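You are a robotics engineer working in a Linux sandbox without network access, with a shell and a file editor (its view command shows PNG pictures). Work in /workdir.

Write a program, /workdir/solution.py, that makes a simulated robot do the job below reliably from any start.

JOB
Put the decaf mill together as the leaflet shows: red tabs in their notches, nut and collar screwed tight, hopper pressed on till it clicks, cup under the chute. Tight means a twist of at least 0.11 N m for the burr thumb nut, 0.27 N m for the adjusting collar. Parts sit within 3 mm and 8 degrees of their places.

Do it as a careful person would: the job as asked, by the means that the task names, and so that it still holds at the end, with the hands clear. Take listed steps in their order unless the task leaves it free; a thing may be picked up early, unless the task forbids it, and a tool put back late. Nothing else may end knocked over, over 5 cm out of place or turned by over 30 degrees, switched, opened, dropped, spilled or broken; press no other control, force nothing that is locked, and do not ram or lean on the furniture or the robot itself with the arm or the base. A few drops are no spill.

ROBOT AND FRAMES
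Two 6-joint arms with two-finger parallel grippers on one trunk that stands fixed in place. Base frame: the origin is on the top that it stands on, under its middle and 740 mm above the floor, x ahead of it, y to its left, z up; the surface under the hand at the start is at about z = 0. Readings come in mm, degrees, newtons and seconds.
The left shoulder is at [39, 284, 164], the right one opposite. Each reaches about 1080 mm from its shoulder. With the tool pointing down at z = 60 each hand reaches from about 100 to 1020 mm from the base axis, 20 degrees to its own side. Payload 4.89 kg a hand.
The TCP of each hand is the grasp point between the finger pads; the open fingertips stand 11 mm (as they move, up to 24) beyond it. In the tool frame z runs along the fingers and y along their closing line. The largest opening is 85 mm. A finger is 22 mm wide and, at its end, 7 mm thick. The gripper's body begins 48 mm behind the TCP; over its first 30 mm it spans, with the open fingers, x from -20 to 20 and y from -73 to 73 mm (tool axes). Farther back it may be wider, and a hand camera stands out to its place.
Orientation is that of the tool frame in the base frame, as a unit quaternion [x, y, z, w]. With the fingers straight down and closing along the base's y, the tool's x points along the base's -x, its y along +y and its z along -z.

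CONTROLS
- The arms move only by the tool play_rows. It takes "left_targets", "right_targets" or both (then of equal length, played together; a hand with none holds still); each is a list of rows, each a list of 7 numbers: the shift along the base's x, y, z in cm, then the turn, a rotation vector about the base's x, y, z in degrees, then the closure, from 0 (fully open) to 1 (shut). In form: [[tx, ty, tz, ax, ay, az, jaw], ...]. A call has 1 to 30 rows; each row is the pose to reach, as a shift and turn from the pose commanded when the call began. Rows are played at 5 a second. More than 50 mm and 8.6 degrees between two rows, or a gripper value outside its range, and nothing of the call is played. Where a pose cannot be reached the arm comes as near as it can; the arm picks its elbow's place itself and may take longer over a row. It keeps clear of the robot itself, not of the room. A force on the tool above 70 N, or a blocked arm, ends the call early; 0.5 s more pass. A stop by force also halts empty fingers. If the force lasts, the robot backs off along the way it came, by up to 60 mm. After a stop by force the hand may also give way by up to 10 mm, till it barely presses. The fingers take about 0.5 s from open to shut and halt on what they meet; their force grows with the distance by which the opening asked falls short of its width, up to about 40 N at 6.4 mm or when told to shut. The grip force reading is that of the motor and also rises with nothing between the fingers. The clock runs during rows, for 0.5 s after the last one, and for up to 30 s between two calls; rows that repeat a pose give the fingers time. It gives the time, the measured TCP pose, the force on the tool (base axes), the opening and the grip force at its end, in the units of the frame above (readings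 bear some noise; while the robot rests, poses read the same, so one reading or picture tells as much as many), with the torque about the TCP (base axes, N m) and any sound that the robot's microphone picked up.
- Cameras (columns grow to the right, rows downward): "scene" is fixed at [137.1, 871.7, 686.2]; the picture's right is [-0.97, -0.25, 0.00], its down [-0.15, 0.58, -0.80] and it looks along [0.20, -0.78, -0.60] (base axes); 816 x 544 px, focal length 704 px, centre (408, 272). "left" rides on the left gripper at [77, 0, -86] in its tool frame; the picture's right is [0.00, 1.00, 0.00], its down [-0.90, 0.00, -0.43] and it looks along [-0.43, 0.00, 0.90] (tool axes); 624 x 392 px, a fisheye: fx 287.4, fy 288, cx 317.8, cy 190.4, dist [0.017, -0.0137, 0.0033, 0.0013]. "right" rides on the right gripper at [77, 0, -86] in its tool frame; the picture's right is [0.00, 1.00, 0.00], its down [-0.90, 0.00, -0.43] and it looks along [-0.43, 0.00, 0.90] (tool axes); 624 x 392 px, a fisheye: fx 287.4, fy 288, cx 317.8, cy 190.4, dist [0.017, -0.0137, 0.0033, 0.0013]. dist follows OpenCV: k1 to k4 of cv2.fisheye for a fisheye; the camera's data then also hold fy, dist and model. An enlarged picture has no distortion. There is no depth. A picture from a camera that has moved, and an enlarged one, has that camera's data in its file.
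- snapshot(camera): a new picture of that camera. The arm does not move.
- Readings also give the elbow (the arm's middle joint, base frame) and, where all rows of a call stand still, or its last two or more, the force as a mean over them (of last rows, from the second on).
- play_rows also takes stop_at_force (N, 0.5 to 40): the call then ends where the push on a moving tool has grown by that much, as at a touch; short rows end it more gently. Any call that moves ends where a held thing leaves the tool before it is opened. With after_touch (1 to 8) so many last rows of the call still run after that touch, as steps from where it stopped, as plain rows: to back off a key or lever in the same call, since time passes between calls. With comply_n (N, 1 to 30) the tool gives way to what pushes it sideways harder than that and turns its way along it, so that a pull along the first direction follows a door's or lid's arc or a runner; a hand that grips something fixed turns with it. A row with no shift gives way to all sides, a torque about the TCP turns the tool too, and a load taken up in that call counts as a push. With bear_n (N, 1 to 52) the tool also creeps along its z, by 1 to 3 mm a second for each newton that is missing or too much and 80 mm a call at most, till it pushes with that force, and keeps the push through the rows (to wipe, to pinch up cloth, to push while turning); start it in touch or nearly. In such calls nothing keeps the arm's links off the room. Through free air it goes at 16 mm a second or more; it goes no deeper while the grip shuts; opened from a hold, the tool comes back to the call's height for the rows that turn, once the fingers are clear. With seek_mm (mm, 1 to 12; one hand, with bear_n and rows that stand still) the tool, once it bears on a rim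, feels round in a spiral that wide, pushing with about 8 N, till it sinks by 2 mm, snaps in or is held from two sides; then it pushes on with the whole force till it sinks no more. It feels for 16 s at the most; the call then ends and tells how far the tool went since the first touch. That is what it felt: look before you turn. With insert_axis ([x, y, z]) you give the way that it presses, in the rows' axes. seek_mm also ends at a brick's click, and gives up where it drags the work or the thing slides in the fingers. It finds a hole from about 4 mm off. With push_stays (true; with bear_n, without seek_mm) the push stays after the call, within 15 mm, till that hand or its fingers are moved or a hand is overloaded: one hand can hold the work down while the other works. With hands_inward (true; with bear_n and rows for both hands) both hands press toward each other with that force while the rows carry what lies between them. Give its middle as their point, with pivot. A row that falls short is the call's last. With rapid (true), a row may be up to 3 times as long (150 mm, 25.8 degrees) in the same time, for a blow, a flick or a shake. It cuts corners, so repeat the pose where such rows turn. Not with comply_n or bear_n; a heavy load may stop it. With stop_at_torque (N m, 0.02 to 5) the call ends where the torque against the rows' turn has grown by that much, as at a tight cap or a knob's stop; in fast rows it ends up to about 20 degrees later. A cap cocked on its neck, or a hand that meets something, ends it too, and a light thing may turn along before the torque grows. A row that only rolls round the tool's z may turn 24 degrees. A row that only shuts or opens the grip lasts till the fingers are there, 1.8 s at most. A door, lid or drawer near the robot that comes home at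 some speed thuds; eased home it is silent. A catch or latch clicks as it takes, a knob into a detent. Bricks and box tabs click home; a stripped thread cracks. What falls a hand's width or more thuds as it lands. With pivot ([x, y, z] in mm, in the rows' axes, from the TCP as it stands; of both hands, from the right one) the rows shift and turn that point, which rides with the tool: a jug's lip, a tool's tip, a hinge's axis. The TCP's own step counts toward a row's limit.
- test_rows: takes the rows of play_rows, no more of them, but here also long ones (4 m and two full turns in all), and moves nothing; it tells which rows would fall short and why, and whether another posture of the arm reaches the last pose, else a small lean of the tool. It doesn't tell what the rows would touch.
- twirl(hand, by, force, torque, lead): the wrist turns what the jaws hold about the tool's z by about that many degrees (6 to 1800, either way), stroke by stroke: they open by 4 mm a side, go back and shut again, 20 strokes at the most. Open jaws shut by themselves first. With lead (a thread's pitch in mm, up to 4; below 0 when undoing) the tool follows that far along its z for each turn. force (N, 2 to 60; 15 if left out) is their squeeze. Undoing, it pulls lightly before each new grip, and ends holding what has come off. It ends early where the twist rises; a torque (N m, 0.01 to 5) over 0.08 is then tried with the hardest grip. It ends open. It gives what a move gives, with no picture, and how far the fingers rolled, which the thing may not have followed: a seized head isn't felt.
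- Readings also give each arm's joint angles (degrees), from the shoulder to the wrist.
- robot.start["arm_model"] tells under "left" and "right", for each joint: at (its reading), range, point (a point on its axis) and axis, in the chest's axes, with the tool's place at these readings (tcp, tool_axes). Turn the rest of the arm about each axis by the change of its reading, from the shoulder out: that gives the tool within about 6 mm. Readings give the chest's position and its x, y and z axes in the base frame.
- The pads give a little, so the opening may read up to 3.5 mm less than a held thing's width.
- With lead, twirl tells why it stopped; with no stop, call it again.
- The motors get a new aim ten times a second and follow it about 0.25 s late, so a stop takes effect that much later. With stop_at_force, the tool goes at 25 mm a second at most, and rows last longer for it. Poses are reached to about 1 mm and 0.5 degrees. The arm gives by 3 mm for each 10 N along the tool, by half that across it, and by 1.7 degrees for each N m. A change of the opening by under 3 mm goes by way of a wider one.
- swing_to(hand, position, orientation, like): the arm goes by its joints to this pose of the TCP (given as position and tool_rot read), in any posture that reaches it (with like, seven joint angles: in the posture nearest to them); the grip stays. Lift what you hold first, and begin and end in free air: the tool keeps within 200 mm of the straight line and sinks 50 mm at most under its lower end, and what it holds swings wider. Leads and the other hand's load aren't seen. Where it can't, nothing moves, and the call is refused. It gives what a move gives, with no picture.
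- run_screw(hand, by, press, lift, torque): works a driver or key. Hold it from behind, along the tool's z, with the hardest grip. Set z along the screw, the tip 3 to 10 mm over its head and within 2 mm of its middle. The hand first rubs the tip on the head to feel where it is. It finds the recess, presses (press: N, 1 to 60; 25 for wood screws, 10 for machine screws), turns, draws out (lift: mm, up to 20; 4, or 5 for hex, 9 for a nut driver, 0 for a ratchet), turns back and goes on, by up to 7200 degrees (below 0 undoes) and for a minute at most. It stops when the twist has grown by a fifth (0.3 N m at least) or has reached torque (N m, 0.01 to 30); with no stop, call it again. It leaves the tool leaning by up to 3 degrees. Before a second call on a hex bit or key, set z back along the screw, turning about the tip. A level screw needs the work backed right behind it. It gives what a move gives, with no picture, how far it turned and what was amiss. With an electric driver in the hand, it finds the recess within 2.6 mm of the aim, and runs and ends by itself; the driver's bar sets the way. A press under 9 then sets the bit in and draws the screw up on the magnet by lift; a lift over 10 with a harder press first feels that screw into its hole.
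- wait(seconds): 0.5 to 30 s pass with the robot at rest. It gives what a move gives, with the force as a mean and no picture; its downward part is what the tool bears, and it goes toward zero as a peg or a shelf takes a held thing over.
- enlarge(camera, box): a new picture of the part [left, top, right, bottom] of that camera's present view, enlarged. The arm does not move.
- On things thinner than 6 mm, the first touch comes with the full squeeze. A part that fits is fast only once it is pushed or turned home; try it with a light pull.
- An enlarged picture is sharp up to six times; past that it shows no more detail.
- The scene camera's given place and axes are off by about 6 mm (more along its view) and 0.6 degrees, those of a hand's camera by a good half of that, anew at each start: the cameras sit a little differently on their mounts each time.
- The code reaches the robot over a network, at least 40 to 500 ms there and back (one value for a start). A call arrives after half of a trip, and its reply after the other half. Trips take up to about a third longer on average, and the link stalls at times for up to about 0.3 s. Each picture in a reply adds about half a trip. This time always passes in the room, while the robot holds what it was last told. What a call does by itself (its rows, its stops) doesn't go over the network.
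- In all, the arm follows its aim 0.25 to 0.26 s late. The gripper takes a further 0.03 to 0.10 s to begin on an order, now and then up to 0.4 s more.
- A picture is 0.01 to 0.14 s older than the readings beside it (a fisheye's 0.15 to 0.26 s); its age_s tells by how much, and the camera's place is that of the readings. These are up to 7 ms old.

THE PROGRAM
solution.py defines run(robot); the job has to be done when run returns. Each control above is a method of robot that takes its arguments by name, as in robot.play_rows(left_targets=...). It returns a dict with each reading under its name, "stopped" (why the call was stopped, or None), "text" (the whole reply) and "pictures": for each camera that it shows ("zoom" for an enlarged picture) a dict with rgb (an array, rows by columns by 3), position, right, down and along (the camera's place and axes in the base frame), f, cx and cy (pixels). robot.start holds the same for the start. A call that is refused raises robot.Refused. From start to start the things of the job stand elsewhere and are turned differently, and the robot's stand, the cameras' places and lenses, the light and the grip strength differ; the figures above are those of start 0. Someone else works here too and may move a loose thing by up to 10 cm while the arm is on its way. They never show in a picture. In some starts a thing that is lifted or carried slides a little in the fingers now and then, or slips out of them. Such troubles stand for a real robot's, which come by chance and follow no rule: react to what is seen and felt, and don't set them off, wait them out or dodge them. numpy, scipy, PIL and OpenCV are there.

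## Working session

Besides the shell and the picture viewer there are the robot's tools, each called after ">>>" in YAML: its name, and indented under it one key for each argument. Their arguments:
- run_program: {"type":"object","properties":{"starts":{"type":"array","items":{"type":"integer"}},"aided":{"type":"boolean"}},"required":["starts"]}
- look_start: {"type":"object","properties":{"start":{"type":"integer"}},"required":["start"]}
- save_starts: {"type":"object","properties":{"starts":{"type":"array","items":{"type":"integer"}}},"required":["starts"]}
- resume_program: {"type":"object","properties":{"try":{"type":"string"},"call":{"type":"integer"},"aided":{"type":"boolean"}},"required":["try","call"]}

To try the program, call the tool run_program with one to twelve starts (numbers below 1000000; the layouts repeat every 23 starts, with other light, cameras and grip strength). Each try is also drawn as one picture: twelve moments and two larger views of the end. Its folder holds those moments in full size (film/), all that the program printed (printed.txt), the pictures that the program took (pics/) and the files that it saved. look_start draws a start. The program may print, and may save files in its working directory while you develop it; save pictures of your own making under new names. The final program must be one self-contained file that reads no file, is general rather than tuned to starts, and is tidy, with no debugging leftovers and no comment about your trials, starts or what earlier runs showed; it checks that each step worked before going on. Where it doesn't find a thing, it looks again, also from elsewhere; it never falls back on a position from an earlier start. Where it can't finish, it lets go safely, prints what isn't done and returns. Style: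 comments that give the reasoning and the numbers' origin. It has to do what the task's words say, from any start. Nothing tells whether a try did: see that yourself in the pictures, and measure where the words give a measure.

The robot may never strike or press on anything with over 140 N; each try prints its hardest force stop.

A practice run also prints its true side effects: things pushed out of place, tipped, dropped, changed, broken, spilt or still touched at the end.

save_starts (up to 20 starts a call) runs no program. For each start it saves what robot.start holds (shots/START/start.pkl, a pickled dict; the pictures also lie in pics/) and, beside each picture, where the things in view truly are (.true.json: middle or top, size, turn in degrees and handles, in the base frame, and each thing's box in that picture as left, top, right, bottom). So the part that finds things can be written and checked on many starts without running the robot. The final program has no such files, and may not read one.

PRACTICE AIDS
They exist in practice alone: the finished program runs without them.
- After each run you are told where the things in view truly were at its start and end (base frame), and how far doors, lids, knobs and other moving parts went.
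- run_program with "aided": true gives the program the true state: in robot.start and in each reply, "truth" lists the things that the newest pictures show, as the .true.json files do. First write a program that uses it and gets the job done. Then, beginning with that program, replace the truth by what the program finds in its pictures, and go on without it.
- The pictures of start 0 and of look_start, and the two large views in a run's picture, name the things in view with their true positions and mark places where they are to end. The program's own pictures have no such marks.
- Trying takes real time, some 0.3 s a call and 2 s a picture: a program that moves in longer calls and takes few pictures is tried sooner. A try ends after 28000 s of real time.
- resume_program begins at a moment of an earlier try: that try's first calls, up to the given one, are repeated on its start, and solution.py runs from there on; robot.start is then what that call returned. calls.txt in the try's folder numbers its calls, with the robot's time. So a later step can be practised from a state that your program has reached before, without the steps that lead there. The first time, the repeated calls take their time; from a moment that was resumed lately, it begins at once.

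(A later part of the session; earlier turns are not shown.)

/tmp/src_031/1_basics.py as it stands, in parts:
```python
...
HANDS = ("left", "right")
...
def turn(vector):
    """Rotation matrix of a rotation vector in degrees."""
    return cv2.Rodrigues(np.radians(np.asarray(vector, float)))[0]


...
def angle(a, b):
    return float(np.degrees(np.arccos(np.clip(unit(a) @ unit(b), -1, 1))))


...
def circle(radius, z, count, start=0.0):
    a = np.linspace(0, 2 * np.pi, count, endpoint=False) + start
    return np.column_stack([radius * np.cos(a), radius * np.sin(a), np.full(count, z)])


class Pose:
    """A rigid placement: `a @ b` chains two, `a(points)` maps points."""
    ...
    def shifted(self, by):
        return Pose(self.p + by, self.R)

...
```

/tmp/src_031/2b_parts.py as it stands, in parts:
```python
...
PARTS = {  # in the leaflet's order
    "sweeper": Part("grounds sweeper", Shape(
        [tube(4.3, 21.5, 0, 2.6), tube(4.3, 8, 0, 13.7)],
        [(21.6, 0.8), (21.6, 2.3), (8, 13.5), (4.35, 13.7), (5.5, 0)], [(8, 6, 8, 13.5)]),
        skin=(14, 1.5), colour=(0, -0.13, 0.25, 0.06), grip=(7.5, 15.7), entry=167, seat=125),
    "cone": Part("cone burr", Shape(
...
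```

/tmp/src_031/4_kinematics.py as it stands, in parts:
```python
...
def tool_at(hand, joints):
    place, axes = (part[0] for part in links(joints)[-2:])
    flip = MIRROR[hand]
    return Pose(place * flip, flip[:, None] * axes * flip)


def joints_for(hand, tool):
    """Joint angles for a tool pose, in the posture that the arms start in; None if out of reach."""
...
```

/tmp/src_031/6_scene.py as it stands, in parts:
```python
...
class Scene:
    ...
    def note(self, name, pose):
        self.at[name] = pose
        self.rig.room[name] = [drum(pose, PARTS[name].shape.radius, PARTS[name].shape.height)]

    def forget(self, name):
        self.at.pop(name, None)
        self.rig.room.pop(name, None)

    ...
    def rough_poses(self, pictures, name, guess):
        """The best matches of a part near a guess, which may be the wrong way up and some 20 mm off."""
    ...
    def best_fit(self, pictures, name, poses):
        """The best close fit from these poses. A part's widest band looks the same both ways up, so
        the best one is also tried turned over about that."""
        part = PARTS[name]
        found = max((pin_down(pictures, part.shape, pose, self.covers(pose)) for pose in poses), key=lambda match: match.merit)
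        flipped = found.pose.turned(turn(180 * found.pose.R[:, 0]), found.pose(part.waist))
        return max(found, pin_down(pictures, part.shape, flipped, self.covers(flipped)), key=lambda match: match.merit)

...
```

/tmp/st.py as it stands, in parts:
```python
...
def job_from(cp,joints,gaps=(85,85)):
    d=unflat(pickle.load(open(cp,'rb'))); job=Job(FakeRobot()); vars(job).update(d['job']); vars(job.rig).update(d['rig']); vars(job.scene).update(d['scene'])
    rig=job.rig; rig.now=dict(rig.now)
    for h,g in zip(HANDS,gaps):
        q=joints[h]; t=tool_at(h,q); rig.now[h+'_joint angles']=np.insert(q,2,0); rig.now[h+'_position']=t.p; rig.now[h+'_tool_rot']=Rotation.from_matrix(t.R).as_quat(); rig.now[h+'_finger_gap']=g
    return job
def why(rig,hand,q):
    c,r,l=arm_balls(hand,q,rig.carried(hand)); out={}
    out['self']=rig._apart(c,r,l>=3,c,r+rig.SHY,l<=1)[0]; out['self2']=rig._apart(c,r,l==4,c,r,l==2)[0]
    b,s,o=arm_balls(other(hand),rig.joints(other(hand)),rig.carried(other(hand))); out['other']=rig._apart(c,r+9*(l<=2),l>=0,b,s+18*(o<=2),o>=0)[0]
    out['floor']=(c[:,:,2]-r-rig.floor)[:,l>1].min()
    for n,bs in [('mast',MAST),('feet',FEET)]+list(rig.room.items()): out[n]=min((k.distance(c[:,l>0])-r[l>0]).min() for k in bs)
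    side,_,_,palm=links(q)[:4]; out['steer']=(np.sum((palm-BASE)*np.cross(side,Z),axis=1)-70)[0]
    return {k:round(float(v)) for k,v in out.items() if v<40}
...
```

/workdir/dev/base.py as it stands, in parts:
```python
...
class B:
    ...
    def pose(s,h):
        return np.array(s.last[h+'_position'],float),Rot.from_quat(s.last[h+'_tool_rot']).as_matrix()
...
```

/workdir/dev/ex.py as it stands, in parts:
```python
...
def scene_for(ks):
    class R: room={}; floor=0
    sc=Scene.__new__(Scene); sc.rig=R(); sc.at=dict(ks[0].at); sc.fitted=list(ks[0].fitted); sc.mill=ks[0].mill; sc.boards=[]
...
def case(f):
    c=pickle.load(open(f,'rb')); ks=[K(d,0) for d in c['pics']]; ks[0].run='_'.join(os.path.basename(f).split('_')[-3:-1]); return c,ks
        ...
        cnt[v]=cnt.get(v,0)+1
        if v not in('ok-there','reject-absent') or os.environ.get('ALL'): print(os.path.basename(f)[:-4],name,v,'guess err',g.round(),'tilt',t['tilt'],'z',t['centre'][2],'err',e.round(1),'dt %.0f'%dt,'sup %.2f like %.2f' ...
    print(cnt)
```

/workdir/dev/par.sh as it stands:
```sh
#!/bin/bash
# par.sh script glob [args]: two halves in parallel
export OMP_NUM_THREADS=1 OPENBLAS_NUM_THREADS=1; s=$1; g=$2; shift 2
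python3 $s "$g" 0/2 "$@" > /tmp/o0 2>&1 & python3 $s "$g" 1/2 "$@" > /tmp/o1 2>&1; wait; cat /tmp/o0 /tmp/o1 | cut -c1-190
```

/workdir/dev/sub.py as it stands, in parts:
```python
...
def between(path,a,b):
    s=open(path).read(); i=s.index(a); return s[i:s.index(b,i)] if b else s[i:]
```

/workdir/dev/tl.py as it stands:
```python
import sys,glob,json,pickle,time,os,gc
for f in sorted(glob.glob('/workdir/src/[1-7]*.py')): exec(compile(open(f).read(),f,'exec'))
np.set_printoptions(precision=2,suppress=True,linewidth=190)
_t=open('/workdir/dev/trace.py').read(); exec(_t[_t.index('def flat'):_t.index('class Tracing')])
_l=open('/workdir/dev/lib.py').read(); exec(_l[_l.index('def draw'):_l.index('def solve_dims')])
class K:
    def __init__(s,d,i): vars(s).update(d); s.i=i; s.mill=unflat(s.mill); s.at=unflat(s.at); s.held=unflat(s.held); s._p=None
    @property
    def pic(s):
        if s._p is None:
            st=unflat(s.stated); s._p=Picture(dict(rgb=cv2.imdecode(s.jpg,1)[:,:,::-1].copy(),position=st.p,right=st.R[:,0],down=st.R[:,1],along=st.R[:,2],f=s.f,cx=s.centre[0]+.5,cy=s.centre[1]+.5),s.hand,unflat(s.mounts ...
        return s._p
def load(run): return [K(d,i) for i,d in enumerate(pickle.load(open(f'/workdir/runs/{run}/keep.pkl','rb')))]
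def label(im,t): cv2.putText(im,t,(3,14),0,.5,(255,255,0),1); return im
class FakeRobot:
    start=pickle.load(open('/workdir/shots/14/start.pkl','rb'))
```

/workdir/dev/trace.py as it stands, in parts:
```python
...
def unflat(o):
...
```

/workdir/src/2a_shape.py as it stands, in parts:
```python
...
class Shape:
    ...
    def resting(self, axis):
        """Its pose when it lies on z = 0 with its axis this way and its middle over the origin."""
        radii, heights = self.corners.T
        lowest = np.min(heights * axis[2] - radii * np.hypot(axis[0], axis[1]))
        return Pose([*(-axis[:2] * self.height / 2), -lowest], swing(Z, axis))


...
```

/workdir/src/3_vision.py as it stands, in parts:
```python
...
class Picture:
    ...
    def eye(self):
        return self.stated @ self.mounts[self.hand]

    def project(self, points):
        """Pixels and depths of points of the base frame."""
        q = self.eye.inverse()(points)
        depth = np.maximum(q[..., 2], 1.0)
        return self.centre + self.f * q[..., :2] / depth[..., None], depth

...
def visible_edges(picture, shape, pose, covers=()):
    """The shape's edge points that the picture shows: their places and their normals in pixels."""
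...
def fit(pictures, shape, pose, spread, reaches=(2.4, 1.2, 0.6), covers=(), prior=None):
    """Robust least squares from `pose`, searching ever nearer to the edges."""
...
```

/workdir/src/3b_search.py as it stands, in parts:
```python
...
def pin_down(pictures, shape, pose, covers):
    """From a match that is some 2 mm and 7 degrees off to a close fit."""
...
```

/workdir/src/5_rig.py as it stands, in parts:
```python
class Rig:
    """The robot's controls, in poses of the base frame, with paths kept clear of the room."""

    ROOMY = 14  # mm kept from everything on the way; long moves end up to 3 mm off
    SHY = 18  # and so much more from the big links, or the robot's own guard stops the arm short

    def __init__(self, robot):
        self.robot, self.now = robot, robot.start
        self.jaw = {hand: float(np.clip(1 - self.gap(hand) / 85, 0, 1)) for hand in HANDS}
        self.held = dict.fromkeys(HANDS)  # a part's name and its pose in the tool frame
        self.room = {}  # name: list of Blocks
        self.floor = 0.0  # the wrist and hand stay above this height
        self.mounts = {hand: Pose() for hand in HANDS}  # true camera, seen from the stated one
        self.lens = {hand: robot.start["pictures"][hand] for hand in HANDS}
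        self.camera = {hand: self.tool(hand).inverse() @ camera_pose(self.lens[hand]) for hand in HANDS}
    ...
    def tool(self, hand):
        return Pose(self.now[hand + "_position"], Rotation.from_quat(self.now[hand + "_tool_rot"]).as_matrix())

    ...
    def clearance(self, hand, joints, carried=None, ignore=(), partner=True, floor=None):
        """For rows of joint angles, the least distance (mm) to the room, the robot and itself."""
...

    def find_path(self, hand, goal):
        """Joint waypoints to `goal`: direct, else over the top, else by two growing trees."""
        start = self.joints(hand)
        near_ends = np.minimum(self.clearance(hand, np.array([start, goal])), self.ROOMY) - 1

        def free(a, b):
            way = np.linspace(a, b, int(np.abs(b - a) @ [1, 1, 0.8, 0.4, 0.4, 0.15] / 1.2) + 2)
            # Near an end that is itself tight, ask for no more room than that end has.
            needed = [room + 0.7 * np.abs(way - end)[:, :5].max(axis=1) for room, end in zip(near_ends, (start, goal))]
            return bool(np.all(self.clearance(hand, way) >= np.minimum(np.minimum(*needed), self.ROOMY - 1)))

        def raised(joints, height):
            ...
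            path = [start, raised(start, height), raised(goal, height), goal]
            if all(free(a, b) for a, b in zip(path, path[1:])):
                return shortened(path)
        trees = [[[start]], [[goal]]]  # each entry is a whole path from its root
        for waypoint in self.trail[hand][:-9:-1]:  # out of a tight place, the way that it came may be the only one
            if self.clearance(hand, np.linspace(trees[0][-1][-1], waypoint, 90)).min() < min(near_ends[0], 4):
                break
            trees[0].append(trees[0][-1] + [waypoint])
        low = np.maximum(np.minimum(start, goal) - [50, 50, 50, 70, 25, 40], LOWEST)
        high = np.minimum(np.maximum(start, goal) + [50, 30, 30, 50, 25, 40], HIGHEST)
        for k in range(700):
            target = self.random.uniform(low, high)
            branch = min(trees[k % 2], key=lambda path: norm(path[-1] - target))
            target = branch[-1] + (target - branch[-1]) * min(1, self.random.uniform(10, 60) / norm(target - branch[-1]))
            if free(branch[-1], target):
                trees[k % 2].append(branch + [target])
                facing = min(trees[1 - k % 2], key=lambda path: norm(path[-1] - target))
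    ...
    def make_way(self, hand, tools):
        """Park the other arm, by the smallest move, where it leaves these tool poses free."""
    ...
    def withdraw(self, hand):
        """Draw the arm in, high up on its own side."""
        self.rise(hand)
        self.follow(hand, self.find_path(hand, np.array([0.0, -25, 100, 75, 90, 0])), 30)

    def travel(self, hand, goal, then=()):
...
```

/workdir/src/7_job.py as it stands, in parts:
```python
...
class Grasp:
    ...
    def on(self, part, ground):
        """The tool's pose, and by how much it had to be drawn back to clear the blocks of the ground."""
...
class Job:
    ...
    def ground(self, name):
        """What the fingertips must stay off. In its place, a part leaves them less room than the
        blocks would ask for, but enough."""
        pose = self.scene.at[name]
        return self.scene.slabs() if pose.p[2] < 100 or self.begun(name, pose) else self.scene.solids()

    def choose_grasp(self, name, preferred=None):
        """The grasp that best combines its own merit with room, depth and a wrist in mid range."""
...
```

View /workdir/view/a.png

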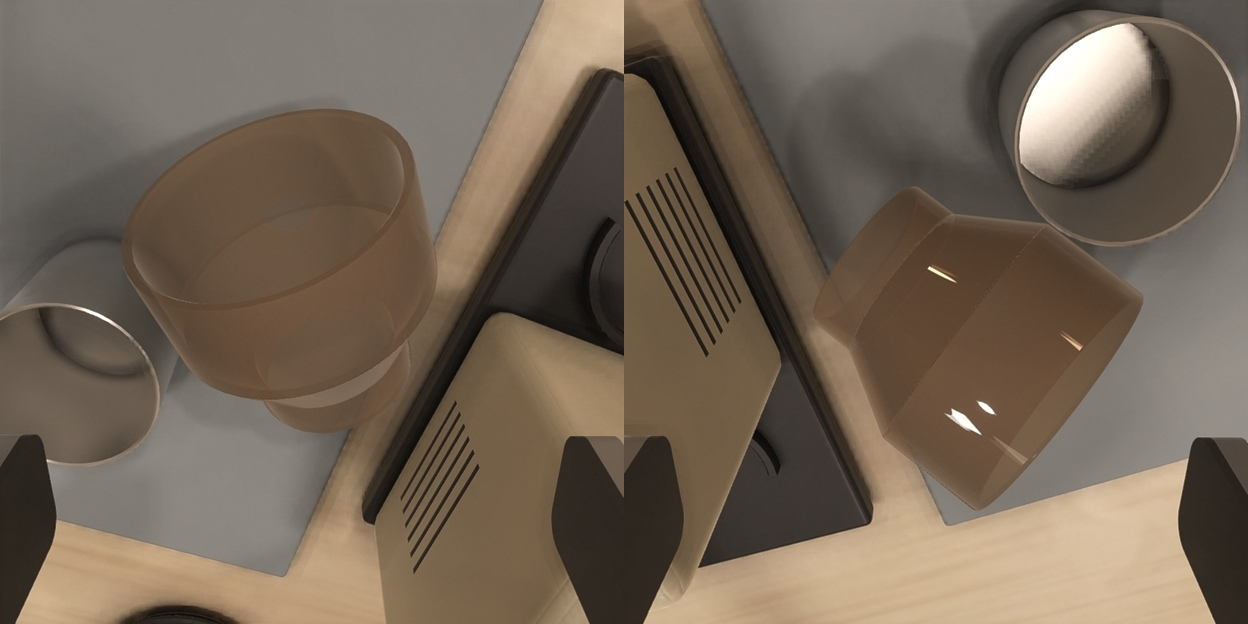

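```bash
cd /workdir; cat > /tmp/h2.py <<'E'
exec(open('/tmp/st.py').read().split("if __name__")[0])
at,joints=pickle.load(open('/tmp/h1.pkl','rb')); at=unflat(at)
job=job_from('/workdir/runs/031_start92/cp_hopper516.pkl',joints); sc=job.scene; job.failed=[]
for n,p in at.items(): sc.note(n,p)
def tr(name):
    t0=time.time()
    try:
        g=job.choose_grasp(name); tool,back=g.on(sc.at[name],job.ground(name)); print(name,g.hand,'merit %.1f width %.0f least %.0f back %.1f lean %.0f'%(g.merit,g.width,g.least,back,angle(tool.axis,-Z)),'closing vs axis %.0f'%angle(tool.R[:,1],sc.at[name].axis),'%.1fs'%(time.time()-t0))
    except Trouble as e: print(name,e,'%.1fs'%(time.time()-t0))
tr('hopper'); tr('cup'); sc.forget('cup'); tr('hopper')
sc.forget('hopper')
for z in (13.7,21.7):
  sc.note('sweeper',Pose((470,-146,z) if z<14 else (250,-200,z),turn(179*X))); tr('sweeper')
sc.note('sweeper',PARTS['sweeper'].shape.resting(turn(141*X)@Z).shifted((470,-146,0))); tr('sweeper'); sc.forget('sweeper')
for n in ('nut','cone','collar','lid','ring','cup'):
  for t in (90,179):
    sc.note(n,PARTS[n].shape.resting(turn(t*X)@Z).shifted((470,-200,0))); print(t,end=' '); tr(n); sc.forget(n)
# trail
job=job_from('/workdir/runs/031_start99/cp_seal448.pkl',{'left':np.array([17.1,-10.1,95.4,90.1,91.6,16.7]),'right':np.array([94.8,21.2,95.7,98.8,100.2,-10.2])})
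job.rig.trail['right']=[np.array([76.3,13.6,102.2,101.1,79.3,-144.7]),np.array([94.8,22.,90.5,96.4,97.6,155.5]),np.array([94.7,22,86,71.8,101.4,-11.1])]
try: print(job.rig.find_path('right',np.array([0.0,-25,100,75,90,0])))
except Trouble as e: print(e)
E
python3 /tmp/h2.py; cat /tmp/bg.txt
```

```text
hopper no hand can get at it 0.9s
cup right merit 6.3 width 53 least 53 back 0.0 lean 18 closing vs axis 90 5.3s
hopper right merit 1.4 width 80 least 80 back 0.0 lean 27 closing vs axis 90 0.1s
sweeper right merit -9.2 width 43 least 43 back 0.0 lean 36 closing vs axis 91 0.9s
sweeper right merit -3.1 width 43 least 43 back 0.0 lean 46 closing vs axis 91 1.1s
sweeper right merit -30.8 width 43 least 43 back 2.5 lean 0 closing vs axis 90 0.4s
90 nut right merit 0.9 width 19 least 19 back 6.0 lean 27 closing vs axis 90 0.4s
179 nut right merit 1.5 width 19 least 19 back 0.0 lean 36 closing vs axis 91 0.6s
90 cone right merit 0.9 width 30 least 30 back 1.5 lean 27 closing vs axis 90 0.4s
179 cone right merit 1.5 width 30 least 30 back 0.0 lean 36 closing vs axis 91 0.6s
90 collar right merit 1.8 width 60 least 60 back 0.0 lean 36 closing vs axis 90 0.3s
179 collar right merit -9.1 width 60 least 60 back 2.0 lean 36 closing vs axis 91 0.5s
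90 lid right merit 1.8 width 82 least 82 back 0.0 lean 36 closing vs axis 90 0.3s
179 lid right merit -8.1 width 82 least 82 back 0.0 lean 56 closing vs axis 91 1.3s
90 ring right merit 1.7 width 55 least 55 back 0.0 lean 36 closing vs axis 90 0.3s
179 ring right merit 1.5 width 55 least 55 back 0.0 lean 36 closing vs axis 91 0.4s
90 cup right merit 1.7 width 54 least 54 back 0.0 lean 36 closing vs axis 90 0.2s
179 cup right merit 1.5 width 54 least 54 back 0.0 lean 36 closing vs axis 91 0.4s
no clear path for the right arm
37
```

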